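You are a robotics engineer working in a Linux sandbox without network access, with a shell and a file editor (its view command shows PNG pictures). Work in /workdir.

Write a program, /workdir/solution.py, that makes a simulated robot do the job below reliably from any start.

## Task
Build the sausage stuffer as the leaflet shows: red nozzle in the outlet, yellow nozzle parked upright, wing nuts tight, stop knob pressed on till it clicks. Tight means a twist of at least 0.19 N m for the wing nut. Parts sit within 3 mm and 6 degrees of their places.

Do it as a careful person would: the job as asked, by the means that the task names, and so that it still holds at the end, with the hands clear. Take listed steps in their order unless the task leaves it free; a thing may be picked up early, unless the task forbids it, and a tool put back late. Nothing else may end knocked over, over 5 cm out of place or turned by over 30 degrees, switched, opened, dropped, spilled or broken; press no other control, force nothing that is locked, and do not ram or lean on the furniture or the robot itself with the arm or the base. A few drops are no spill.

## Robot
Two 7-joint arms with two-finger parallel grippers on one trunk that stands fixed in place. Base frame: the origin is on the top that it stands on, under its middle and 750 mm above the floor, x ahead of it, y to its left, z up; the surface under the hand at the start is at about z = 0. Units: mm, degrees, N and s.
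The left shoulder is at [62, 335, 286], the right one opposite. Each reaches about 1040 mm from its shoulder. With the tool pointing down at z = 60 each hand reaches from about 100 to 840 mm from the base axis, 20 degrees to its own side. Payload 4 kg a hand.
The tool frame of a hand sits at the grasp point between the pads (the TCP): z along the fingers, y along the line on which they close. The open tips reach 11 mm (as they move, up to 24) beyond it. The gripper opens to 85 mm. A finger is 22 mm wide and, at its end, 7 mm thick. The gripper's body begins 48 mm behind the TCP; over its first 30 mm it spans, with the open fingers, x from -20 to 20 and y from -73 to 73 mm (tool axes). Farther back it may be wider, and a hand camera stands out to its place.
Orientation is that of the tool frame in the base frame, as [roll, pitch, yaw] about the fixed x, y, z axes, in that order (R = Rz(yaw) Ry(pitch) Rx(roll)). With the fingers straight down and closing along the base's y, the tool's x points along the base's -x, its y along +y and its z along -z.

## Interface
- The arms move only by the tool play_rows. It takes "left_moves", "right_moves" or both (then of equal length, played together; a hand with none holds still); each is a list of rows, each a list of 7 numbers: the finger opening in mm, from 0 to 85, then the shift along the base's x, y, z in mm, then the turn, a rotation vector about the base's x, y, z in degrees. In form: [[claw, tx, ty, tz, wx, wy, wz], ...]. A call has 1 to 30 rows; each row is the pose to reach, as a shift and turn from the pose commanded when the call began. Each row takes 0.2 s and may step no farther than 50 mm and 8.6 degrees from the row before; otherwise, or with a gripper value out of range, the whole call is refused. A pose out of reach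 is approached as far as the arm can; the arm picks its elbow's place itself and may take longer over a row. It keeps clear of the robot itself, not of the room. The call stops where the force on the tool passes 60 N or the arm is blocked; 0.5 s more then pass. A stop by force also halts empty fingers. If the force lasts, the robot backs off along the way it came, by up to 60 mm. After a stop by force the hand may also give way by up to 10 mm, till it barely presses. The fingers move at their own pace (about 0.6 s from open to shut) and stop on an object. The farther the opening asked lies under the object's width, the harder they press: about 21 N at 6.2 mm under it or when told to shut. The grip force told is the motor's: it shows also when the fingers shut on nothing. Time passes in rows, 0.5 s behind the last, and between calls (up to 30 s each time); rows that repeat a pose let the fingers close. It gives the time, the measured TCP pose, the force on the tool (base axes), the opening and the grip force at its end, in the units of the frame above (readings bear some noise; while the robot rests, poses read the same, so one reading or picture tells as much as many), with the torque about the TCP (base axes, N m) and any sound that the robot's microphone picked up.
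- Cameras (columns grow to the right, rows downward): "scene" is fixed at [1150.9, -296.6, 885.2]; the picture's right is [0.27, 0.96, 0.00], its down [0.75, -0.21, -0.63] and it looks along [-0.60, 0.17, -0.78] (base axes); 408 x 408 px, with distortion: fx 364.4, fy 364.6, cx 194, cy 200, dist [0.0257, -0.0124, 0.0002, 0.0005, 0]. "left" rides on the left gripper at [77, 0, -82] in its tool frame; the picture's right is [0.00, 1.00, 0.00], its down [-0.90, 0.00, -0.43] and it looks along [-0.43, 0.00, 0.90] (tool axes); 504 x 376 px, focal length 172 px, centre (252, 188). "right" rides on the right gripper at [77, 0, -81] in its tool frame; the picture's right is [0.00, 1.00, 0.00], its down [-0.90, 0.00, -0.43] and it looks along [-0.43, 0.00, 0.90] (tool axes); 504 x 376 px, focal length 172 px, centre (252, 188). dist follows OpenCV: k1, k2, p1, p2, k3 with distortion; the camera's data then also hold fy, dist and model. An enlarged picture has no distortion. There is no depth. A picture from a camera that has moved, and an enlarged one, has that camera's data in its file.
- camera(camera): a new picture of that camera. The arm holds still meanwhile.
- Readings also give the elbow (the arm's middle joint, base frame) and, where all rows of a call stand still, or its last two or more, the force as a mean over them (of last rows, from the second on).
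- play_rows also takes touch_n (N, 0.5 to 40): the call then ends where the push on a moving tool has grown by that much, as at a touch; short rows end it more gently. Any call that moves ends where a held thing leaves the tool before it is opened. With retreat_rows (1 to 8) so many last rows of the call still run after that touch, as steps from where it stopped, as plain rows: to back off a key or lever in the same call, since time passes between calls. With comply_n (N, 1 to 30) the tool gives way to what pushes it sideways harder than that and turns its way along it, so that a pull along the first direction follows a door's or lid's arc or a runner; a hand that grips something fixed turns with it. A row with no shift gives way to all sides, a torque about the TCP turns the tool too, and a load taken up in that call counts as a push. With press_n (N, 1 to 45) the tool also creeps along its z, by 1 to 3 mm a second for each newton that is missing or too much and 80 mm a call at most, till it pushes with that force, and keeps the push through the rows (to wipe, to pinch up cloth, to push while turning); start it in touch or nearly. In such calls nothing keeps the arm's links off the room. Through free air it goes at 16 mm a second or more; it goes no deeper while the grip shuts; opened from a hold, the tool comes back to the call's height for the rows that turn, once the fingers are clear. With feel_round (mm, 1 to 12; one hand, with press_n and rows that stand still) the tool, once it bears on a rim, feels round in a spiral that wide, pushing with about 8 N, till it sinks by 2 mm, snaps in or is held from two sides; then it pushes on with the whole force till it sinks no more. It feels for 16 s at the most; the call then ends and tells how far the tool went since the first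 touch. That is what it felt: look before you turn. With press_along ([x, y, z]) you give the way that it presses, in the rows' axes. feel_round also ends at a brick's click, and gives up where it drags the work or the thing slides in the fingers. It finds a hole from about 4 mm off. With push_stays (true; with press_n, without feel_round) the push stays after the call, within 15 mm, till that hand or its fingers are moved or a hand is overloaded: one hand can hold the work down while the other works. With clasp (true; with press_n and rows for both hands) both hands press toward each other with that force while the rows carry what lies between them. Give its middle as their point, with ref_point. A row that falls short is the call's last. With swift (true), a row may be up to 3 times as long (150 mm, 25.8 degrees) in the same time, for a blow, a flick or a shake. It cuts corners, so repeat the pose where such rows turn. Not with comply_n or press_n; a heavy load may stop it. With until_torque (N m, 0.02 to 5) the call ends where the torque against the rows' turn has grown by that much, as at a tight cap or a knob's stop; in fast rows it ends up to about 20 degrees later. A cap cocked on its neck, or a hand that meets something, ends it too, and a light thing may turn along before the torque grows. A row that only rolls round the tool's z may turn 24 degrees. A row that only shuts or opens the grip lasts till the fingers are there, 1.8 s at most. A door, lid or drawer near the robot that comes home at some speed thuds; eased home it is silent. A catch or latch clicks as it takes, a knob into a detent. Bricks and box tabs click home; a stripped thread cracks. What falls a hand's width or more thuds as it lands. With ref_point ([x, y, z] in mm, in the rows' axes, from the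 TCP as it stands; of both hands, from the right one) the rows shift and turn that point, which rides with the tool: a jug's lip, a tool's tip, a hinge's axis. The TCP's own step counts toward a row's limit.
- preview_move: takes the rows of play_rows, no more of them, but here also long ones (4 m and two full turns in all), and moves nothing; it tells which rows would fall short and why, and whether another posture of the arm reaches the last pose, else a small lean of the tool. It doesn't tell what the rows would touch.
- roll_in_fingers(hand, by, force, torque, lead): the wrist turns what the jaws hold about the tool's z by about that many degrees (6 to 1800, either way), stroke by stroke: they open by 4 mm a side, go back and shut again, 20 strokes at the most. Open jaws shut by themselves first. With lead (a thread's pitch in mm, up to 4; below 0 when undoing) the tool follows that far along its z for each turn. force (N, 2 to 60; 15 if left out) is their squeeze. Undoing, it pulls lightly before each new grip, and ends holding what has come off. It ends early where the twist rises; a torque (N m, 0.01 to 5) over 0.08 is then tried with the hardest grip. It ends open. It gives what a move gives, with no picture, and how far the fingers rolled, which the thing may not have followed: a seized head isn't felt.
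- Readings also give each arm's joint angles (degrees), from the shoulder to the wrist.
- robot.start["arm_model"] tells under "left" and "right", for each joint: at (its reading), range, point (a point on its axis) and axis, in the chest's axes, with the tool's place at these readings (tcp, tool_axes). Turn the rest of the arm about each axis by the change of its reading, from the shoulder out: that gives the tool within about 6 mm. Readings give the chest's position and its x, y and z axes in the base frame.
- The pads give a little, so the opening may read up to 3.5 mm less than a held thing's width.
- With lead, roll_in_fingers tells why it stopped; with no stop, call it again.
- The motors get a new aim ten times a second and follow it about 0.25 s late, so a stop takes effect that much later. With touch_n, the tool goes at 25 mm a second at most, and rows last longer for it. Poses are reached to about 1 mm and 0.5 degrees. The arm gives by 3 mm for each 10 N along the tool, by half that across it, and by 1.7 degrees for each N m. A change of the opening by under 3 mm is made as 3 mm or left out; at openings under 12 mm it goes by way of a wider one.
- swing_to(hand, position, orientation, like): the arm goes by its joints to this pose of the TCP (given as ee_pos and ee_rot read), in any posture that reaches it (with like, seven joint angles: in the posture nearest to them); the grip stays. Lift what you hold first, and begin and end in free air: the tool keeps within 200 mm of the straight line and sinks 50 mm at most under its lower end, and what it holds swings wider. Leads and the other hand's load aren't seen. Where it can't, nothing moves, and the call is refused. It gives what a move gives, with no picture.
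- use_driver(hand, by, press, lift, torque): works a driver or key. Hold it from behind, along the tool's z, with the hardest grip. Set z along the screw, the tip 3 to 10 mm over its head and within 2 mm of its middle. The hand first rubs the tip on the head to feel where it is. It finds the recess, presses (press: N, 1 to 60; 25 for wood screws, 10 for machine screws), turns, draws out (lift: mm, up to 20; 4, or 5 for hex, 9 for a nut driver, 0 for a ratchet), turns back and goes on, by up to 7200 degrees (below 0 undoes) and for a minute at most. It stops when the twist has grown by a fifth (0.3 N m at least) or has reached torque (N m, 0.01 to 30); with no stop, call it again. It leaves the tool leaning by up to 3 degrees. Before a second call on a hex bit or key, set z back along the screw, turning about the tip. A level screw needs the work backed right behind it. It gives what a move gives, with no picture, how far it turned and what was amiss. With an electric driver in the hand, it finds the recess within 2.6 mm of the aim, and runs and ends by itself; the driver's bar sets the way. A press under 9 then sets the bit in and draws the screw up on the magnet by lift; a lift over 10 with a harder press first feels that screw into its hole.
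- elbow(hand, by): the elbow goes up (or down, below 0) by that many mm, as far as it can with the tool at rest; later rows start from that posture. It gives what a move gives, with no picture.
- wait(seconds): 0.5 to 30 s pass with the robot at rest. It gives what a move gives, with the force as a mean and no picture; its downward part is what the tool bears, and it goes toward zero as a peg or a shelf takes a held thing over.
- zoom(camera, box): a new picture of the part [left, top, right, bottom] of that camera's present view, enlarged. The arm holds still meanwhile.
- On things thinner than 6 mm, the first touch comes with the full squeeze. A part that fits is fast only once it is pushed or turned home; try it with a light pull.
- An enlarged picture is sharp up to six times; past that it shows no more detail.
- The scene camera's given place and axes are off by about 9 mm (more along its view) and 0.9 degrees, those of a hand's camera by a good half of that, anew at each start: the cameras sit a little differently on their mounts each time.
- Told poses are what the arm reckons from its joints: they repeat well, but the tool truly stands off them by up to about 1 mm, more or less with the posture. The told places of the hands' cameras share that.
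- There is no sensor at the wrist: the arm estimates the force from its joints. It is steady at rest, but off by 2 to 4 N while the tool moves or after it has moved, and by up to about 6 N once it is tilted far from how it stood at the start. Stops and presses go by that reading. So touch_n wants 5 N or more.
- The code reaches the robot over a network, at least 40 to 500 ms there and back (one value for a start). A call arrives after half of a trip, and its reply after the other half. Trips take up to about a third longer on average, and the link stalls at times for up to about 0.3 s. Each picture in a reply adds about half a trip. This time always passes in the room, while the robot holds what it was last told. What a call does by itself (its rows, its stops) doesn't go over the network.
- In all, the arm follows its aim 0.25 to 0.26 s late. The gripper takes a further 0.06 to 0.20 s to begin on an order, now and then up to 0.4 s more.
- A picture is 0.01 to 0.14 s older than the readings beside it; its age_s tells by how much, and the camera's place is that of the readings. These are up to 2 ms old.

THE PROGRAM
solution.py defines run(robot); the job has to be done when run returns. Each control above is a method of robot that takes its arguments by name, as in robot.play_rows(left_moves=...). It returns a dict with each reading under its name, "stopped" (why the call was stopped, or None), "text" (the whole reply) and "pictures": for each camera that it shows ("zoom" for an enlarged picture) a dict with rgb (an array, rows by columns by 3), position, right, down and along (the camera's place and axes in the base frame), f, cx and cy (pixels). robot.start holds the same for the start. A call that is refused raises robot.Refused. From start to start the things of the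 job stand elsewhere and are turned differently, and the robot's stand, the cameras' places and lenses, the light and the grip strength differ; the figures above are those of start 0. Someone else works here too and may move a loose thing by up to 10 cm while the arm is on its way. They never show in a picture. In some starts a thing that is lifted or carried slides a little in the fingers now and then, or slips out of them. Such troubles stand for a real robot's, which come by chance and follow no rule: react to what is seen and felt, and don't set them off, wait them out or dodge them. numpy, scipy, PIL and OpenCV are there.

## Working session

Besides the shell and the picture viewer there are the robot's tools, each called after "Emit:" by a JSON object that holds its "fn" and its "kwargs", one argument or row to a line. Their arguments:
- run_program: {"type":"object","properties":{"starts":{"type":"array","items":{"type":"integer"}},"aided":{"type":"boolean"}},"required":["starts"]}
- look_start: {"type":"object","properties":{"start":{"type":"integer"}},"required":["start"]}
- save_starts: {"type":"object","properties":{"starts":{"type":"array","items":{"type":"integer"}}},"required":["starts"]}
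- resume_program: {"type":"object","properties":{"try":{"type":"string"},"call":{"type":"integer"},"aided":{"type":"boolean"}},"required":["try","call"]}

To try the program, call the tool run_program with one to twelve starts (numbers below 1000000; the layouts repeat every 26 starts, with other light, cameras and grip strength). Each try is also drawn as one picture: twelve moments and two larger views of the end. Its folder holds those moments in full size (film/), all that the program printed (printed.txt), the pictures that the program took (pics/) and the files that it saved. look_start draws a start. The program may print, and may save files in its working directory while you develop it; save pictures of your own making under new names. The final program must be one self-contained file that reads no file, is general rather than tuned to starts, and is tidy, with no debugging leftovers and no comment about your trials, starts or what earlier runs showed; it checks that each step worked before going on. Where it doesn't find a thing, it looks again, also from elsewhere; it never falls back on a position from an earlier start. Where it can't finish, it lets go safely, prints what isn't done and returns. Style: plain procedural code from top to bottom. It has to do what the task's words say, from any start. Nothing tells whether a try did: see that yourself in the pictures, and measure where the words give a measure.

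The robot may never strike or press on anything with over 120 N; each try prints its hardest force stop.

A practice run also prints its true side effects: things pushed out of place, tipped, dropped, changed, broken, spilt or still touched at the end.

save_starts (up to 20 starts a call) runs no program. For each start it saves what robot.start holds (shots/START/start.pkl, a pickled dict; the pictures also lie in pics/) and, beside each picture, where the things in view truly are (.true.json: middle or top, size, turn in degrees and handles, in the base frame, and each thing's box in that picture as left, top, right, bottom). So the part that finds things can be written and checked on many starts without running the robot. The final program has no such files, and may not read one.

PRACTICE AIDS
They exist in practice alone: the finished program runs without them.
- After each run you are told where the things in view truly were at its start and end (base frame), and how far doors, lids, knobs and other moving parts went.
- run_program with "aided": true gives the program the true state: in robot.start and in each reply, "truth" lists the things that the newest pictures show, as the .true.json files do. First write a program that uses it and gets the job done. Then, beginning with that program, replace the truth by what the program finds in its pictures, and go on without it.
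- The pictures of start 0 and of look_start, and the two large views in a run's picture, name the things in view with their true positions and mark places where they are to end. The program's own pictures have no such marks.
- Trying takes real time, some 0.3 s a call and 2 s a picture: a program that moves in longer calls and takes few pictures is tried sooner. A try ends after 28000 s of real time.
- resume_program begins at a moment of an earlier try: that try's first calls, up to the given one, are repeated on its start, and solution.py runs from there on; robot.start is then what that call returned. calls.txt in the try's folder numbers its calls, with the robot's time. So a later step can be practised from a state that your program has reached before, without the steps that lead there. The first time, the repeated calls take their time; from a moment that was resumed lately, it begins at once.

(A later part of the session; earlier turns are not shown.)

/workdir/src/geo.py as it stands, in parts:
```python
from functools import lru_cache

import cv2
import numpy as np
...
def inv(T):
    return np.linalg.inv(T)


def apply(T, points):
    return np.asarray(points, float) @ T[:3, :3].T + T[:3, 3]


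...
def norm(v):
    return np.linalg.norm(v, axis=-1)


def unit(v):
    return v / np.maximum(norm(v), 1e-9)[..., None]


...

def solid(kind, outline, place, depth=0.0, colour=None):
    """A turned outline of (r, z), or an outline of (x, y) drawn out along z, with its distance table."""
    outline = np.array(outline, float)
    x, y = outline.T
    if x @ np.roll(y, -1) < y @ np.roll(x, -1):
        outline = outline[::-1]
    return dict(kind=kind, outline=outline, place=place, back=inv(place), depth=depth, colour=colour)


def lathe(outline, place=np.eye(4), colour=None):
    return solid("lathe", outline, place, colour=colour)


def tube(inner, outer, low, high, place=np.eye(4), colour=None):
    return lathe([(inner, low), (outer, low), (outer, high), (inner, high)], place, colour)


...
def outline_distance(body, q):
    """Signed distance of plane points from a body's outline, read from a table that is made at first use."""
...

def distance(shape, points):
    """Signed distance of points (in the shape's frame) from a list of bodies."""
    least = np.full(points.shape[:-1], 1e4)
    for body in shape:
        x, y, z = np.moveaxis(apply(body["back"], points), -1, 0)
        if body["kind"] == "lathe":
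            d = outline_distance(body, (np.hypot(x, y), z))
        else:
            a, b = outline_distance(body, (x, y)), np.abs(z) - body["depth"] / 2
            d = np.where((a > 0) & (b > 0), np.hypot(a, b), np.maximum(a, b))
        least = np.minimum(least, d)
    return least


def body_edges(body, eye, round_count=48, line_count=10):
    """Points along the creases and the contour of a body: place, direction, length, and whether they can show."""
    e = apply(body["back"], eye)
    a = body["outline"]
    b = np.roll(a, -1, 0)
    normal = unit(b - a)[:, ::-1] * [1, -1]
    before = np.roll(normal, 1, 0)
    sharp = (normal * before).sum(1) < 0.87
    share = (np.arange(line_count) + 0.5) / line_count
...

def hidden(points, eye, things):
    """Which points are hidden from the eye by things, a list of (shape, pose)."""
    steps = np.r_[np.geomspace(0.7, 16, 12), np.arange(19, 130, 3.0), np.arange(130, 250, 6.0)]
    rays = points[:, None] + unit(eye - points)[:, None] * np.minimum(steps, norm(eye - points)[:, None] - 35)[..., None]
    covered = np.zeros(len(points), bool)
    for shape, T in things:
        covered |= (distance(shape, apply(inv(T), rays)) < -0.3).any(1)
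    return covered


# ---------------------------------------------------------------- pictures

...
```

```bash
cd /workdir && cat src/parts.py && cat src/ex0.py
```

```text
# ---------------------------------------------------------------- the parts, each in its own frame

ALONG_X = turn(y=90)
ROD_Y, ROD_TOP, BOARD_THICK = 66.0, 200.6, 12.0
OUTLET_X, OUTLET_Z = 85.1, 35.0


def mirrored(half):
    return half + [(-x, y) for x, y in half[::-1]]


def nozzle(taper_end, tip_outer, tip_inner, colour):
    return [lathe([(8.7, 0), (10.3, 0), (11.7, 1.5), (11.7, 25), (16.6, 25), (16.6, 29), (11.7, 29), (11.7, 36),
                   (tip_outer, taper_end), (tip_outer, 115), (tip_inner, 115), (tip_inner, taper_end), (8.7, 36)],
                  colour=colour)]


def both_sides(make):
    return [body for side in (-1, 1) for body in make(side)]


UPRIGHT_PLATE = turn(z=90) @ turn(x=90)
SHAPES = {
    "bed": [box(-59.6, 101.4, -84.6, 84.6, 0, 11, "green"), tube(0, 46, 11, 49, colour="green"),
            lathe([(0, 49), (36.35, 49), (36.35, 58.6), (34.3, 62.2), (0, 62.2)]), tube(0, 11.9, 62.15, 62.25),
            lathe([(11.9, 44.5), (20.1, 44.5), (20.1, OUTLET_X), (13.8, OUTLET_X), (11.9, OUTLET_X - 2)],
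                  shift(z=OUTLET_Z) @ ALONG_X, "green"),
            tube(12.6, 16.7, 11, 27, shift(72.5, -60.2), "green")]
    + both_sides(lambda s: [tube(0, 7.8, 11, 17, shift(y=s * ROD_Y), "green"),
                            box(78.6, 99.7, s * 25.1, s * 29.8, 11, 49.1, "green"),
                            box(95.7, 99.7, s * 18.7, s * 25.1, 11, 49.1, "green")]),
    "rod": [lathe([(0, 17), (3.9, 17), (3.9, 177), (3.9, ROD_TOP - 1.2), (3.1, ROD_TOP), (0, ROD_TOP)])],
    "board": [box(-430, 450, -215, 125, -BOARD_THICK, 0)],
    "holders": [box(-393, -387, -93, 3, 0, 8), box(-357, -351, -93, 3, 0, 8), tube(12.5, 17, 0, 14, shift(171, -170)),
                box(100, 106, -198, -142, 0, 16), box(111, 117, -198, -142, 0, 16),
                box(278, 286, -173, -138, 0, 14), box(365, 373, -173, -138, 0, 14),
                tube(0, 6, 0, 8, shift(-125, -170)), tube(0, 3.3, 8, 17, shift(-125, -170)),
                tube(0, 6, 0, 8, shift(-70, -170)), tube(0, 3.3, 8, 17, shift(-70, -170))],
    "leaflet": [prism([(-96.5, 0), (96.5, 0), (0, 265)], 420, UPRIGHT_PLATE, "white")],
    "gasket": [tube(37, 43, 0, 6, colour="red")],
    "barrel": [tube(37.55, 40, 0, 120)],
    "piston": [lathe([(0, 0), (35, 0), (36.5, 2.5), (36.5, 12.3), (35.1, 15), (0, 15)], colour="white"),
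               lathe([(0, 15), (5.9, 15), (5.9, 181.5), (4.5, 184), (0, 184)])],
    "head": [tube(6.5, 36, 0, 6), tube(6.5, 46, 6, 16, colour="green"),
             lathe([(6.5, 16), (21, 16), (21, 49), (19, 52), (6.5, 52)], colour="green"),
             lathe([(0, 15), (14, 15), (14, 30), (9.2, 34), (9.2, 54), (0, 54)], shift(z=34) @ turn(y=-90), "green"),
             lathe([(0, 54), (5.9, 54), (5.9, 84.4), (5, 85.6), (0, 85.6)], shift(z=34) @ turn(y=-90))]
    + both_sides(lambda s: [tube(4.45, 13, 6, 16, shift(y=s * ROD_Y), "green"),
                            box(-11, 11, s * 43, s * 60, 6, 16, "green")]),
    "washer": [tube(4.5, 11.5, 0, 4, colour="black")],
    "nut": [tube(4.3, 9, 0, 12, colour="brass")]
    + both_sides(lambda s: [prism([(s * 8, 2.6), (s * 16, 7), (s * 19, 17), (s * 16, 21), (s * 11, 20), (s * 7, 12)],
                                  4, UPRIGHT_PLATE, "brass")]),
    "knob": [lathe([(6, 0), (13, 0), (13, 20), (10, 25), (0, 27), (0, 18), (6, 18)], colour="black")],
    "crank": [lathe([(6.4, 1.5), (7.5, 0), (13, 0), (13, 30.2), (6.4, 30.2)], colour="green"),
              box(9, 75.7, -7.7, 7.7, 23.4, 28.9, "green"),
              lathe([(0, 29), (7.8, 29), (12.5, 44), (12.5, 82), (8.6, 90), (0, 90)], shift(70))],
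    "red nozzle": nozzle(60, 10.2, 8, "red"),
    "yellow nozzle": nozzle(61, 6.5, 4.3, "yellow"),
    "fork": [prism(mirrored([(13, 36), (13, 0), (24, 0), (24, 46), (13, 46), (13, 66), (10, 70)]), 4, UPRIGHT_PLATE, "brass")],
}


def surface(shape, spacing):
    """Points spread over a shape's skin, with the colour of each."""
    points, colours = [], []
    for body in shape:
        a = body["outline"]
        rim = np.concatenate([np.linspace(p, q, int(norm(q - p) / spacing) + 1, endpoint=False)
                              for p, q in zip(a, np.roll(a, -1, 0))])
        if body["kind"] == "lathe":
            local = [(r * np.cos(t), r * np.sin(t), z) for r, z in rim
                     for t in np.linspace(0, 2 * np.pi, 4 * int(np.pi / 2 * r / spacing + 1), endpoint=False)]
        else:
            half = body["depth"] / 2
            grid = np.stack(np.meshgrid(*(np.arange(lo + spacing / 2, hi, spacing) for lo, hi in zip(a.min(0), a.max(0)))))
            cap = grid[:, outline_distance(body, grid) < 0].T
            local = [(x, y, z) for z in np.linspace(-half, half, int(2 * half / spacing) + 2) for x, y in rim]
            local += [(x, y, z) for z in (-half, half) for x, y in cap]
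        points.append(apply(body["place"], local))
        colours += [body["colour"] or ""] * len(local)
    points = np.concatenate(points)
    outside = distance(shape, points) > -0.6
    return points[outside], np.array(colours)[outside]


# ---------------------------------------------------------------- the hand

def tip_reach(width):
    """How far the finger tips stand beyond the TCP; they swing on links."""
    return np.sqrt(57.15 ** 2 - (width / 2 - 5.7) ** 2) - 32.5


@lru_cache(maxsize=64)
def pad_shape(width):
    tip = tip_reach(width)
    outline = mirrored([(11, tip - 37.5)] + [(6.3 + 4.7 * np.cos(a), tip - 4.7 + 4.7 * np.sin(a))
                                            for a in np.radians([0, 22.5, 45, 67.5, 90])])
    return both_sides(lambda s: [prism(outline, 1.6, shift(y=s * (width / 2 + 0.8)) @ turn(x=90)),
                                 prism(outline, 5.0, shift(y=s * (width / 2 + 4.1)) @ turn(x=90))])


@lru_cache(maxsize=64)
def link_shape(width):
    """What lies behind the pads: finger bones, links and palm."""
    h, tip = width / 2, tip_reach(width)
    outer = max(h + 32, 66)
    return both_sides(lambda s: [
        box(-8, 8, s * (h + 6.6), s * (h + 13), tip - 42, tip - 7),
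        prism([(s * (h + 1), tip - 37), (s * (h + 13), tip - 38), (s * (h + 14), tip - 47), (s * 22, -85), (s * 5, -85),
               (s * (h - 1), tip - 46)], 39, UPRIGHT_PLATE),
        prism([(s * (h + 10), tip - 41), (s * (h + 32), tip - 45), (s * outer, -72), (s * (outer - 8), -92), (s * 25, -92)],
              22, UPRIGHT_PLATE)]) + [prism(mirrored([(22, -48), (40, -76), (40, -92)]), 36, UPRIGHT_PLATE)]


WRIST_SHAPE = [lathe([(0, -78), (30, -78), (43, -100), (47, -142), (47, -340), (0, -340)]), box(20, 98, -22, 22, -150, -68)]


@lru_cache(maxsize=64)
def hand_points(width):
    return np.concatenate([surface(pad_shape(width)[1::2], 4)[0], surface(link_shape(width), 7)[0], surface(WRIST_SHAPE, 13)[0]])
import numpy as np, cv2, pickle
from scipy.spatial.transform import Rotation as Rot
S={}; LOG=[]
def pose(p=(0,0,0),R=np.eye(3)):
    T=np.eye(4); T[:3,:3]=R; T[:3,3]=p; return T
def rv(v): return Rot.from_rotvec(np.asarray(v,float),degrees=True).as_matrix()
def down(yaw,tilt=0):
    a=np.radians(yaw); x=np.array([np.cos(a),np.sin(a),0]); z=np.array([0,0,-1.])
    return np.column_stack([x,np.cross(z,x),z])@rv([0,tilt,0])
def call(name,**kw):
    r=getattr(S['robot'],name)(**kw)
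    if 'clock' in r and name not in('zoom','camera','preview_move'): S['r']=r
    LOG.append((name,kw,r)); 
    if r.get('stopped'): print('STOP',r['stopped'])
    if 'out of reach' in r['text']: print([l for l in r['text'].split('\n') if 'out of reach' in l])
    return r
def tool(h): return pose(S['r'][h+'_ee_pos'],Rot.from_euler('xyz',S['r'][h+'_ee_rot'],degrees=True).as_matrix())
def init(robot):
    S['robot']=robot; S['r']=robot.start; S['leftw']=S['rightw']=85; LOG.append(('start',{},robot.start))
SH={'left':np.array([62,332,286.]),'right':np.array([62,-332,286.])}
def posture(h,T):
    W=T[:3,3]-309.5*T[:3,2]; d=W-SH[h]; L=np.linalg.norm(d); az=np.arctan2(d[1],d[0]); el=np.arcsin(d[2]/L)
    a=np.arccos(np.clip((420.8**2+L*L-314.3**2)/(2*420.8*L),-1,1))
    E=SH[h]+420.8*np.array([np.cos(az)*np.cos(el+a),np.sin(az)*np.cos(el+a),np.sin(el+a)])
    f=(W-E)/np.linalg.norm(W-E); hh=np.cross(f,T[:3,2])
    return L,np.degrees(np.arccos(f@T[:3,2])),np.degrees(np.arctan2(T[:3,0]@hh,-T[:3,1]@hh)),np.degrees(az)
def play(h,Ts,w=None,hold=0,**kw):
    if w is not None: S[h+'w']=w
    Ts=list(Ts)+[Ts[-1]]*hold
    T0=tool(h)
    for i in range(0,len(Ts),30):
        rows=[[float(x) for x in (S[h+'w'],*(T[:3,3]-T0[:3,3]),*Rot.from_matrix(T[:3,:3]@T0[:3,:3].T).as_rotvec(degrees=True))] for T in Ts[i:i+30]]
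        r=call('play_rows',**{h+'_moves':rows},**kw); T0=Ts[min(i+29,len(Ts)-1)]
        if r['stopped']: break
    return r
def line(A,B,step=40,rstep=8):
    d=B[:3,3]-A[:3,3]; r=Rot.from_matrix(B[:3,:3]@A[:3,:3].T).as_rotvec(degrees=True)
    n=max(1,int(np.ceil(max(np.linalg.norm(d)/step,np.linalg.norm(r)/rstep))))
    return [pose(A[:3,3]+d*k/n,rv(r*k/n)@A[:3,:3]) for k in range(1,n+1)]
def split(h,T):
    W=T[:3,3]-309.5*T[:3,2]-SH[h]; az=np.degrees(np.arctan2(W[1],W[0]))
    ax=np.cross([0,0,-1],T[:3,2]); n=np.linalg.norm(ax); t=ax/max(n,1e-9)*np.degrees(np.arctan2(n,-T[2,2]))
    x=rv(-t)@T[:3,0]; yaw=np.degrees(np.arctan2(x[1],x[0]))
    return np.r_[T[:3,3],t,az+(yaw-az+180)%360-180]
def join(s): return pose(s[:3],rv(s[3:6])@down(s[6]))
def sweep(h,A,B):
    a,b=split(h,A),split(h,B)
    n=max(1,int(np.ceil(max(np.linalg.norm(b[:3]-a[:3])/45,np.linalg.norm(b[3:]-a[3:])/7.5))))
    return [join(a+(b-a)*k/n) for k in range(1,n+1)]
def lifted(h,T,z):
    T=T.copy(); T[2,3]=max(T[2,3],z)
    for k in range(30):
        L,j6,j7,az=posture(h,T)
        if L<715 and j6<108: break
        T[:3,3]-=10*np.array([np.cos(np.radians(az)),np.sin(np.radians(az)),0])
    return T
def travel(h,T,zs=330):
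    A=tool(h); A1=lifted(h,A,zs); B1=lifted(h,T,zs)
    L,j6,j7,az=posture(h,T)
    if L>730 or j6>115 or abs(j7)>172: print('infeasible',h,T[:3,3].round(),np.round([L,j6,j7])); return False
    play(h,line(A,A1)+sweep(h,A1,B1)+line(B1,T),hold=1)
    print(h[0],S['r']['clock'],np.round(posture(h,T)),S['r'][h+'_joint angles'],(tool(h)-T)[:3,3].round(1))
    return True
CAM=pose([77,0,-81.5],np.array([[0,1,0],[-.903,0,-.43],[-.43,0,.903]]).T)
def lookpose(target,dist,yaw,elev=90):
    R=down(yaw,25.46-(90-elev)); along=R@CAM[:3,2]
    return pose(np.array(target)-along*dist-R@CAM[:3,3],R)
def zoomat(h,P,rad):
    C=tool(h)@CAM; d=(np.array(P)-C[:3,3])@C[:3,:3]; u=d[:2]/d[2]*171.6+[252,188]; r=max(rad*171.6/d[2],31.4)
    b=[u[0]-r*1.34,u[1]-r,u[0]+r*1.34,u[1]+r]
    b=[int(np.clip(round(x),0,m)) for x,m in zip(b,[504,376,504,376])]
    try: return call('zoom',camera=h,box=b)['pictures']['zoom']
    except S['robot'].Refused as e: print(e)
def dump(): pickle.dump(LOG,open('log.pkl','wb'))
u=np.array([-1,1,0])/2**.5; v=np.array([-1,-1,0])/2**.5; z=np.array([0,0,1.])
def view(h,P,dist,yaw,elev,zs):
    if travel(h,lookpose(P,dist,yaw,elev)):
        for Q,r in zs: zoomat(h,Q,r)
def flip():
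    call('swing_to',hand='right',position=[400,-300,380],orientation=[180,0,0],like=[5,10,0,90,0,80,0]); print(S['r']['clock'],S['r']['right_joint angles'])
```

```bash
cd /workdir && cat mfit.py tr.py mont.py body.py m_fin.py; ls runs runs/009_start0 runs/009_start0/pics shots/0 shots/0/pics; cat shots/0/pics/000_scene.true.json | head -c 2500
```

```text
# offline: fit named shape parameters + poses + camera offsets by numeric jacobian
import sys,pickle,json,glob
exec(open('/workdir/src/geo.py').read())
from PIL import Image
def mkpic(p,tool=None):
    T=np.eye(4); R=np.column_stack([p['right'],p['down'],p['along']]); U,_,Vt=np.linalg.svd(R); T[:3,:3]=U@Vt; T[:3,3]=p['position']
    return dict(rgb=p['rgb'],told=T,pose=T,f=p['f'],centre=np.array([p['cx']-.5,p['cy']-.5]),blurred={},tool=tool)
def loadrun(d,pat='zoom'):
    out=[]
    for f in sorted(glob.glob(f'/workdir/runs/{d}*/pics/*{pat}.png')):
        j=json.load(open(f[:-4]+'.json')); j['rgb']=np.array(Image.open(f).convert('RGB')); out.append(mkpic(j))
    return out
def d6(v): return shift(*v[:3])@turn(*v[3:6])
def geometry(build,P):
    # build(P) -> list of (pic, campose, shape, T, occluders)
    res=[]
    for pic,C,shape,T,occ in build(P):
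        pic=dict(pic,pose=C); pts,ways,ln,shows=shape_edges(shape,apply(inv(T),C[:3,3]))
        W=apply(T,pts); px,dep=project(pic,W); res.append((pic,px,dep,W,ways@T[:3,:3].T,ln,shows,shape,T,occ))
    return res
def visible(g):
    pic,px,dep,W,ways,ln,shows,shape,T,occ=g
    ok=shows&inside(pic,px,4); i=np.flatnonzero(ok)
    ok[i]=~hidden(W[i],pic['pose'][:3,3],[(shape,T)]+occ)&(distance(shape,apply(inv(T),W[i]))>-0.3)
    return ok
def mfit(build,P,sig,spreads=(6,4,3,2,1.5,1,1,.8),verbose=True):
    P={k:np.array(v,float) for k,v in P.items()}; P0={k:v.copy() for k,v in P.items()}
    idx=[(k,i) for k in sig for i in np.ndindex(P[k].shape) if np.broadcast_to(sig[k],P[k].shape)[i]>0]
    s=np.array([np.broadcast_to(sig[k],P[k].shape)[i] for k,i in idx])
    for sp in spreads:
        G=geometry(build,P); V=[visible(g) for g in G]; N=[];Wl=[]
        for g,v in zip(G,V):
            t=project(g[0],g[3][v]+.1*g[4][v])[0]-g[1][v]; N.append(unit(t)[:,::-1]*[1,-1]); Wl.append(np.minimum(norm(t)*10*g[5][v]/6,1))
        J=[]
        for k,i in idx:
            Q={a:b.copy() for a,b in P.items()}; Q[k][i]+=.01
            J.append(np.concatenate([((h[1][v]-g[1][v])*n).sum(1)*100 for h,g,v,n in zip(geometry(build,Q),G,V,N)]))
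        J=np.array(J).T; d=np.zeros(len(idx)); off=np.array([P[k][i]-P0[k][i] for k,i in idx]); cut=np.cumsum([len(n) for n in N])[:-1]
        for it in range(4):
            M=[match_edges(g[0],g[1][v]+n*m[:,None],n,sp) if len(n) else (np.zeros(0),np.zeros(0)) for g,v,n,m in zip(G,V,N,np.split(J@d,cut))]
            r=np.concatenate([m[0] for m in M]); q=np.concatenate([m[1] for m in M]); w=q*np.concatenate(Wl)/max(sp,1.5)**2
            H=(J.T*w)@J+np.diag(1/s**2); d+=np.linalg.solve(H,(J.T*w)@r-(off+d)/s**2)
        for (k,i),x in zip(idx,d): P[k][i]+=x
    sd=np.sqrt(np.diag(np.linalg.inv(H)))
    if verbose:
        print('q',q.mean().round(2),'rms',np.sqrt((w*r*r).sum()/w.sum()).round(2))
        print('; '.join(f"{k}={np.round(P[k],2).tolist()}"+('' if P[k].ndim else '~%.2f'%sd[idx.index((k,()))]) for k in sig))
    return P
def draw(build,P,out,cols=3,scale=1,sel=None,gain=1.6):
    from mont import mont
    ims=[]
    G=geometry(build,{k:np.array(v,float) for k,v in P.items()})
    for n,g in enumerate(G):
        if sel is not None and n not in sel: continue
        im=cv2.resize(np.clip(g[0]['rgb']*gain,0,255).astype(np.uint8),None,fx=scale,fy=scale,interpolation=cv2.INTER_CUBIC)
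        for p in g[1][visible(g)]: cv2.circle(im,tuple(((p+.5)*scale*16-8).astype(int)),14,(255,0,255),-1,cv2.LINE_AA,4)
        ims.append(im)
    mont(ims,out,cols)
BED2=shift(445.2,-48.3,0)@turn(z=135)
ALONG_X=turn(y=90); ALONG_Y=turn(x=-90)
import json,numpy as np,pickle
def truth(s):
    T={}
    for c in ['scene','left','right']:
        for t in json.load(open(f'shots/{s}/pics/000_{c}.true.json'))['things']:
            T[(t['name'],tuple(t['centre']))]=t
    return list(T.values())
import sys
from PIL import Image
def mont(files,out,cols=3,scale=1.0):
    ims=[Image.open(f).convert('RGB') if isinstance(f,str) else Image.fromarray(f) for f in files]
    ims=[i.resize((int(i.width*scale),int(i.height*scale)),Image.LANCZOS) if scale!=1 else i for i in ims]
    w=max(i.width for i in ims);h=max(i.height for i in ims)
    rows=(len(ims)+cols-1)//cols
    M=Image.new('RGB',(w*cols,h*rows))
    for k,i in enumerate(ims): M.paste(i,((k%cols)*w,(k//cols)*h))
    M.save(out)
if __name__=='__main__':
    mont(sys.argv[4:],sys.argv[1],int(sys.argv[2]),float(sys.argv[3]))
def run(robot):
    init(robot)
    T=[t for t in robot.start['truth'] if t['name']=='stuffer bed'][0]
    bed=np.array(T['centre'])*[1,1,0]; B=lambda a,b,c: bed+a*u+b*v+c*z
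    def zb(h,b): call('zoom',camera=h,box=b)
    def survey(h,uu,zs,vv=-45):
        R=down(45,12); T=pose(B(uu,vv,460)-R@CAM[:3,3],R)
        play(h,sweep(h,tool(h),lifted(h,T,0)),hold=1)
        for du in zs: zoomat(h,B(uu+du,-45,12),225)
    play('left',sweep('left',tool('left'),pose([300,400,400],down(60))))
    call('swing_to',hand='right',position=[400,-250,400],orientation=[180,0,30],like=[5,10,0,90,0,80,0])
    survey('right',-280,[0])
    for y in(-46,46): zoomat('right',(tool('right')@[0,y,-6,1])[:3],24)
    survey('right',-20,[-230,230]); zoomat('right',B(0,0,60),115)
    play('right',sweep('right',tool('right'),pose([330,-420,420],down(20))))
    survey('left',250,[0]); zoomat('left',B(0,0,60),125)
    for y in(-46,46): zoomat('left',(tool('left')@[0,y,-6,1])[:3],24)
    sc=robot.start['pictures']['scene']; d=tool('left')[:3,3]+[0,0,120]-sc['position']; uu=np.array([d@sc['right'],d@sc['down']])/(d@sc['along'])*sc['f']+[sc['cx'],sc['cy']]
    try: zb('scene',[int(np.clip(x,0,408)) for x in (uu[0]-60,uu[1]-60,uu[0]+60,uu[1]+60)])
    except robot.Refused: pass
    dump()
from mfit import *
R=loadrun('007')
log=pickle.load(open('runs/007_start2/log.pkl','rb'))
def toolof(r,h): return shift(*r[h+'_ee_pos'])@np.block([[Rotation.from_euler('xyz',r[h+'_ee_rot'],degrees=True).as_matrix(),np.zeros((3,1))],[np.zeros((1,3)),1]])
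last=None;zs=[]
for n,kw,r in log:
    if n=='zoom': zs.append((toolof(last,kw['camera']),last[kw['camera']+'_width'],list(r.keys())))
    elif 'right_width' in r: last=r
def pads(P,w,tip):
    g=lambda k:float(P[k]); s=[]
    o=[(-g('hx'),-g('ln')),(g('hx'),-g('ln')),(g('hx'),-g('cz')),(g('cx'),0),(-g('cx'),0),(-g('hx'),-g('cz'))]
    for k in(-1,1):
        s.append(prism(o,g('t1'),shift(0,k*(w/2+g('t1')/2),tip)@turn(x=90)))
        s.append(prism(o,g('t2'),shift(0,k*(w/2+g('t1')+g('t2')/2),tip)@turn(x=90)))
    return s
P=dict(hx=11,ln=37.5,cz=9,cx=8,t1=1.2,t2=6.3,w85=85.2,w40=40,w0=0,z85=11,z40=22,z0=24,cR=[-2.24,0.16,2.18,-0.19,-0.26,-0.6])
def build(P):
    return [(R[i],R[i]['told']@d6(P['cR']),pads(P,float(P['w'+k]),float(P['z'+k])),zs[i][0],[]) for i,k in enumerate(['85','85','40','0'])]
if __name__=='__main__':
    for i in range(4): print(zs[i][1], (inv(zs[i][0])@R[i]['told']).round(4)[:3].tolist())
    print(zs[0][2])
    draw(build,P,'/tmp/a.png',2,1.5,gain=2.2)
runs:
002_start0
004_start0
005_start2
006_start2
006_start3
006_start4
007_start2
008_start2
009_start0
009_start12
009_start13
009_start16
009_start19
009_start2
009_start22
009_start25
009_start5

runs/009_start0:
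calls.txt
film
film.png
log.pkl
pics
printed.txt
solution.py

runs/009_start0/pics:
000_left.json
000_left.png
000_right.json
000_right.png
000_scene.json
000_scene.png
007_zoom.json
007_zoom.png
008_zoom.json
008_zoom.png
009_zoom.json
009_zoom.png
012_zoom.json
012_zoom.png
013_zoom.json
013_zoom.png
014_zoom.json
014_zoom.png
018_zoom.json
018_zoom.png
019_zoom.json
019_zoom.png
020_zoom.json
020_zoom.png
021_zoom.json
021_zoom.png
022_zoom.json
022_zoom.png

shots/0:
pics
start.pkl

shots/0/pics:
000_left.json
000_left.png
000_left.true.json
000_right.json
000_right.png
000_right.true.json
000_scene.json
000_scene.png
000_scene.true.json
{"time_s": 0.0, "things": [{"name": "barrel gasket", "centre": [755.0, -365.0, 23.0], "size": [86.0, 86.0, 6.0], "yaw": 135.0, "tilt": 0, "foot_top_z": [20.0, 26.0], "box": [107, 291, 143, 326]}, {"name": "stuffer barrel", "centre": [608.0, -308.0, 72.0], "size": [80.0, 80.0, 120.0], "yaw": 51.0, "tilt": 0, "foot_top_z": [12.0, 132.0], "box": [117, 217, 154, 267]}, {"name": "stuffer piston", "centre": [827.0, -258.0, 104.0], "size": [73.0, 73.0, 184.0], "yaw": -54.0, "tilt": 0, "foot_top_z": [12.0, 196.0], "box": [160, 290, 190, 341]}, {"name": "gear head", "centre": [201.0, 127.0, 38.0], "size": [132.0, 158.0, 52.0], "yaw": -64.0, "tilt": 0, "foot_top_z": [12.0, 64.0], "box": [218, 117, 252, 146]}, {"name": "thick washer", "centre": [668.0, -102.0, 22.0], "size": [23.0, 23.0, 4.0], "yaw": 135.0, "tilt": 0, "foot_top_z": [20.0, 24.0], "box": [212, 250, 221, 258]}, {"name": "thick washer", "centre": [629.0, -63.0, 22.0], "size": [23.0, 23.0, 4.0], "yaw": 135.0, "tilt": 0, "foot_top_z": [20.0, 24.0], "box": [222, 235, 229, 243]}, {"name": "stuffer crank", "centre": [732.0, -208.0, 25.0], "size": [89.0, 26.0, 96.0], "yaw": 135.0, "tilt":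 90, "foot_top_z": [11.0, 38.0], "box": [161, 269, 209, 293]}, {"name": "wide nozzle", "centre": [338.0, 207.0, 34.0], "size": [33.0, 33.0, 115.0], "yaw": 169.0, "tilt": 90, "foot_top_z": [17.0, 50.0], "box": [265, 137, 283, 162]}, {"name": "thin nozzle", "centre": [383.0, 125.0, 70.0], "size": [33.0, 33.0, 115.0], "yaw": 131.0, "tilt": 0, "foot_top_z": [12.0, 127.0], "box": [251, 140, 262, 171]}, {"name": "nozzle fork", "centre": [503.0, 63.0, 47.0], "size": [4.0, 48.0, 70.0], "yaw": 135.0, "tilt": 3, "foot_top_z": [12.0, 82.0], "box": [244, 182, 260, 198]}, {"name": "wing nut", "centre": [524.0, 41.0, 23.0], "size": [18.0, 38.0, 21.0], "yaw": 111.0, "tilt": 0, "foot_top_z": [12.0, 33.0], "box": [243, 197, 252, 208]}, {"name": "wing nut", "centre": [560.0, 105.0, 11.0], "size": [18.0, 38.0, 21.0], "yaw": 77.0, "tilt": 0, "foot_top_z": [0.0, 21.0], "box": [267, 203, 274, 215]}, {"name": "stop knob", "centre": [530.0, -28.0, 26.0], "size": [26.0, 26.0, 27.0], "yaw": -12.0, "tilt": 0, "foot_top_z": [12.0, 39.0], "box": [222, 203, 231, 215]}, {"name": "stuffer bed", "centre": [445.0, -119.0, 113.0], "size": [162.0, 170.0, 201.0], "yaw": 135.0, "tilt": 0, "foot_top_z": [12.0, 213.0], "box": [153, 145, 225, 224]}, {"name": "sausage stuffer leaflet", "centre": [431.0, -487.0, 133.0], "size": [420.0, 193.0, 265.0], "yaw": 133.0, "til
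```

View /workdir/start0/pics/000_scene.png

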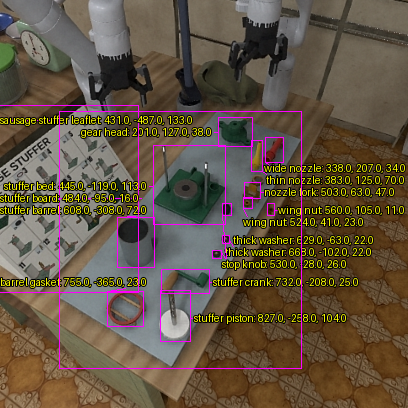

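```bash
cd /workdir && python3 mont.py /tmp/a.png 3 1.0 runs/009_start2/pics/{007,012,018}_zoom.png runs/009_start12/pics/{007,013,018}_zoom.png runs/009_start5/pics/{007,013,018}_zoom.png
```

```text
(no output)
```

View /tmp/a.png

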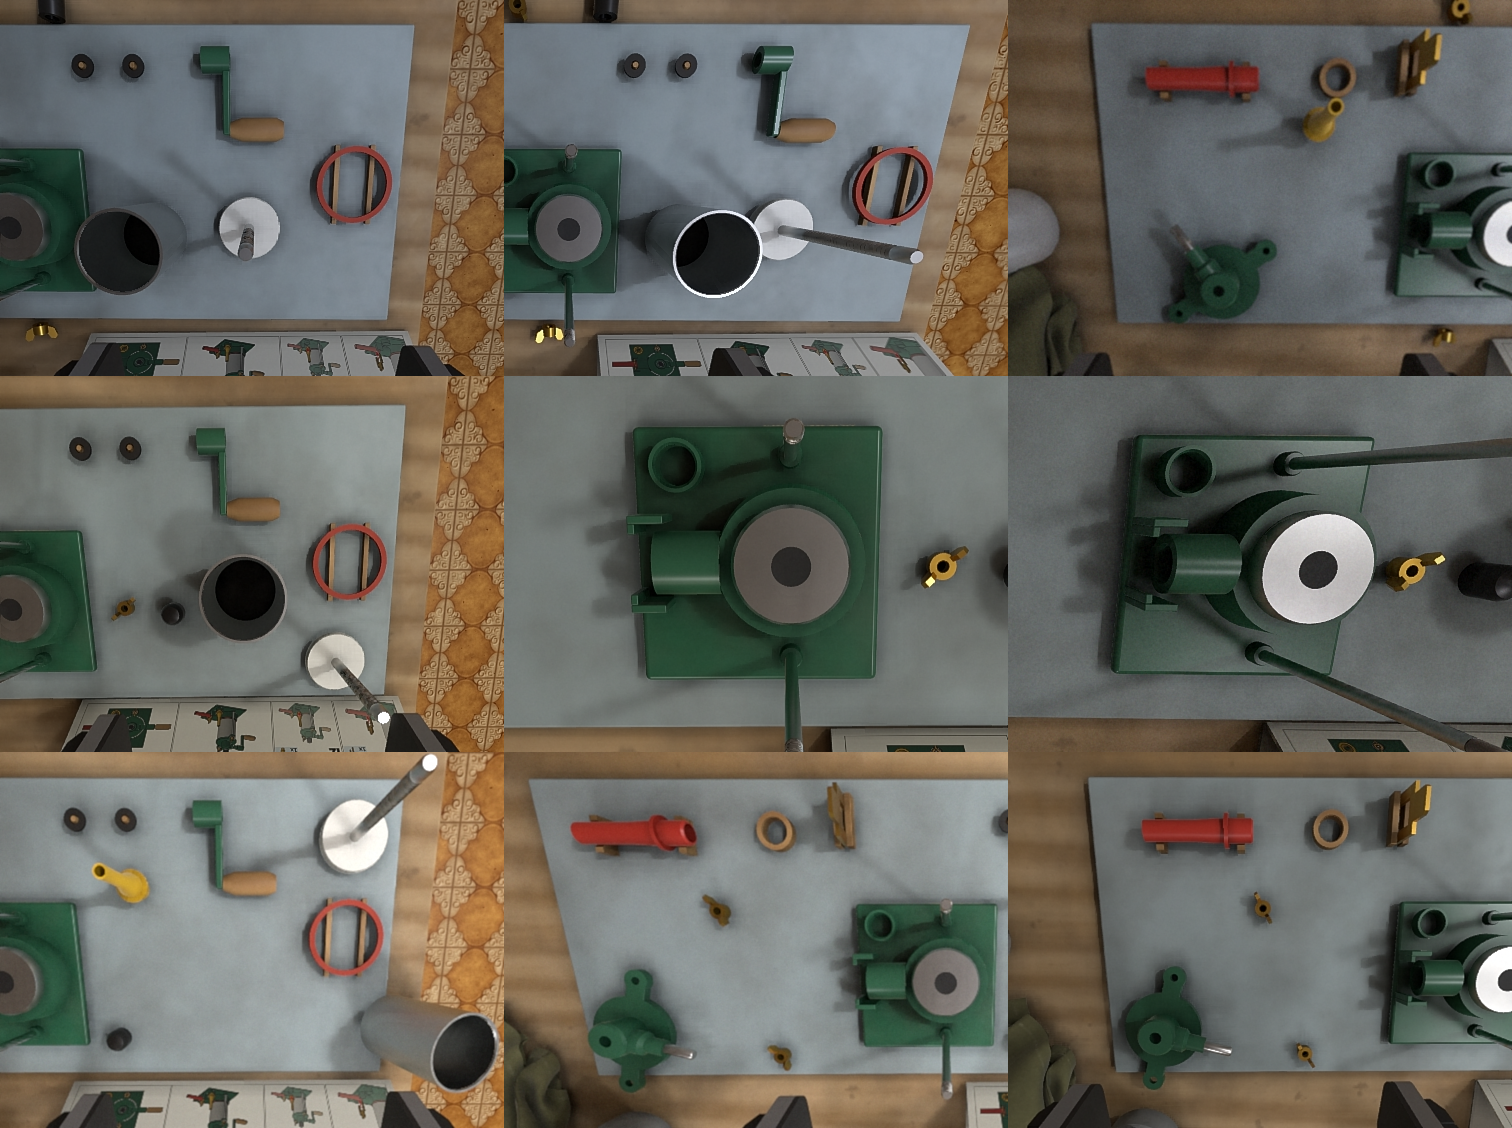

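```bash
cd /workdir && python3 - <<'EOF'
import re
s=open('src/geo.py').read()
a=s.index('def solid('); b=s.index('def lathe(')
s=s[:a]+'''def solid(kind, outline, place, depth=0.0, colour=None):
    """A body: an outline of (r, z) turned round z, or an outline of (x, y) drawn out along z."""
    outline = np.array(outline, float)
    x, y = outline.T
    if x @ np.roll(y, -1) < y @ np.roll(x, -1):
        outline = outline[::-1]
    if kind == "lathe":
        bounds = [(-x.max(), -x.max(), y.min()), (x.max(), x.max(), y.max())]
    else:
        bounds = [(x.min(), y.min(), -depth / 2), (x.max(), y.max(), depth / 2)]
    corners = apply(place, list(product(*np.transpose(bounds))))
    return dict(kind=kind, outline=outline, place=place, back=inv(place), depth=depth, colour=colour,
                bounds=np.array(bounds), corners=corners)


'''+s[b:]
a=s.index('def distance('); b=s.index('def body_edges(')
s=s[:a]+'''def body_distance(body, local):
    x, y, z = np.moveaxis(local, -1, 0)
    if body["kind"] == "lathe":
        return outline_distance(body, (np.hypot(x, y), z))
    a, b = outline_distance(body, (x, y)), np.abs(z) - body["depth"] / 2
    return np.where((a > 0) & (b > 0), np.hypot(a, b), np.maximum(a, b))


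def distance(shape, points):
    """Signed distance of points (in the shape's frame) from a list of bodies."""
    return np.min([body_distance(body, apply(body["back"], points)) for body in shape], axis=0)


def corners(shape, T):
    return apply(T, np.concatenate([body["corners"] for body in shape]))


'''+s[b:]
a=s.index('def hidden('); b=s.index('# ---------------------------------------------------------------- pictures')
s=s[:a]+'''def hidden(points, eye, screens):
    """Which points are hidden from the eye by screens, a list of (shape, pose)."""
    covered = np.zeros(len(points), bool)
    way, length = unit(eye - points), norm(eye - points)
    for shape, T in screens:
        back = inv(T)
        for body in shape:
            B = body["back"] @ back
            start, along = apply(B, points), way @ B[:3, :3].T + 1e-9
            one, two = (body["bounds"][0] - start) / along, (body["bounds"][1] - start) / along
            near = np.maximum(np.minimum(one, two).max(1), 0.6)
            far = np.minimum(np.maximum(one, two).min(1), length - 30)
            i = np.flatnonzero((far > near + 0.3) & ~covered)
            if len(i):
                count = int(np.clip((far - near)[i].max() / 1.5, 6, 60))
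                steps = near[i, None] + (far - near)[i, None] * (np.arange(count) + 0.5) / count
                covered[i] = (body_distance(body, start[i, None] + steps[..., None] * along[i, None]) < -0.25).any(1)
    return covered


'''+s[b:]
s=s.replace("from functools import lru_cache\n","from functools import lru_cache\nfrom itertools import product\n")
open('src/geo.py','w').write(s)
EOF
python3 - <<'EOF'
import pickle
log=pickle.load(open('/workdir/runs/009_start2/log.pkl','rb'))
for n,kw,r in log[:8]:
    print(n,[k for k in r.keys()])
print(log[1][2]['text']); print(log[0][2]['pictures']['left'].keys(), log[0][2]['pictures']['scene'].keys()); print(log[0][2]['truth'][0])
EOF
python3 mont.py /tmp/a.png 2 1.0 runs/009_start2/pics/{008,020,022}_zoom.png runs/009_start2/pics/000_left.png
```

```text
start ['stopped', 'text', 'clock', 'left_ee_pos', 'left_ee_rot', 'left_wrist_force', 'left_torque', 'left_width', 'left_gripper_force', 'left_joint angles', 'left_elbow', 'right_ee_pos', 'right_ee_rot', 'right_wrist_force', 'right_torque', 'right_width', 'right_gripper_force', 'right_joint angles', 'right_elbow', 'chest position', 'chest axes', 'truth', 'pictures', 'arm_model']
play_rows ['stopped', 'text', 'clock', 'left_ee_pos', 'left_ee_rot', 'left_wrist_force', 'left_torque', 'left_width', 'left_gripper_force', 'left_joint angles', 'left_elbow', 'right_ee_pos', 'right_ee_rot', 'right_wrist_force', 'right_torque', 'right_width', 'right_gripper_force', 'right_joint angles', 'right_elbow', "left joints allow a turn about the tool's z of", 'chest position', 'chest axes', 'truth', 'pictures']
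play_rows ['stopped', 'text', 'clock', 'left_ee_pos', 'left_ee_rot', 'left_wrist_force', 'left_torque', 'left_width', 'left_gripper_force', 'left_joint angles', 'left_elbow', 'right_ee_pos', 'right_ee_rot', 'right_wrist_force', 'right_torque', 'right_width', 'right_gripper_force', 'right_joint angles', 'right_elbow', "left joints allow a turn about the tool's z of", 'chest position', 'chest axes', 'truth', 'pictures']
swing_to ['stopped', 'text', 'clock', 'left_ee_pos', 'left_ee_rot', 'left_wrist_force', 'left_torque', 'left_width', 'left_gripper_force', 'left_joint angles', 'left_elbow', 'right_ee_pos', 'right_ee_rot', 'right_wrist_force', 'right_torque', 'right_width', 'right_gripper_force', 'right_joint angles', 'right_elbow', 'chest position', 'chest axes', 'truth', 'pictures']
play_rows ['stopped', 'text', 'clock', 'left_ee_pos', 'left_ee_rot', 'left_wrist_force', 'left_torque', 'left_width', 'left_gripper_force', 'left_joint angles', 'left_elbow', 'right_ee_pos', 'right_ee_rot', 'right_wrist_force', 'right_torque', 'right_width', 'right_gripper_force', 'right_joint angles', 'right_elbow', "right joints allow a turn about the tool's z of", 'chest position', 'chest axes', 'truth', 'pictures']
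zoom ['stopped', 'text', '2.12 times; it has an f, cx and cy of its own', 'truth', 'pictures']
zoom ['stopped', 'text', '4.62 times; it has an f, cx and cy of its own', 'truth', 'pictures']
zoom ['stopped', 'text', '4.62 times; it has an f, cx and cy of its own', 'truth', 'pictures']
clock: 6.6
left_ee_pos: [312.7, 375.4, 394.5]
left_ee_rot: [179.9, 0.1, 38.1]
left_wrist_force: [0.3, -1.9, 0.9]
left_torque: [0.3, 0.2, -0.1]
left_width: 85.1
left_gripper_force: 0.0
left_joint angles: [-15.9, -7.7, -4.4, 97.5, -0.7, 90.3, -26.5]
left_elbow: [3.9, 320.0, 702.9]
right_ee_pos: [463.3, -284.8, 334.9]
right_ee_rot: [-180.0, 0.1, -180.0]
right_wrist_force: [-0.3, 0.1, -0.2]
right_torque: [0.0, -0.04, 0.02]
right_width: 85.1
right_gripper_force: 0.0
right_joint angles: [-40.7, 30.6, -77.5, 84.8, 29.8, 88.1, 144.1]
right_elbow: [212.1, -474.0, 650.9]
left joints allow a turn about the tool's z of: [210.0, -150.0]
chest position: [0.1, 0.1, 285.8]
chest axes: [[1.0, 0.0, 0.0], [0.0, 1.0, 0.0], [0.0, 0.0, 1.0]]
dict_keys(['position', 'right', 'down', 'along', 'f', 'cx', 'cy', 'age_s', 'rgb']) dict_keys(['position', 'right', 'down', 'along', 'f', 'cx', 'cy', 'fy', 'dist', 'model', 'age_s', 'rgb'])
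{'name': 'barrel gasket', 'centre': [755.0, -295.0, 23.0], 'size': [86.0, 86.0, 6.0], 'yaw': 135.0, 'tilt': 0, 'foot_top_z': [20.0, 26.0]}
```

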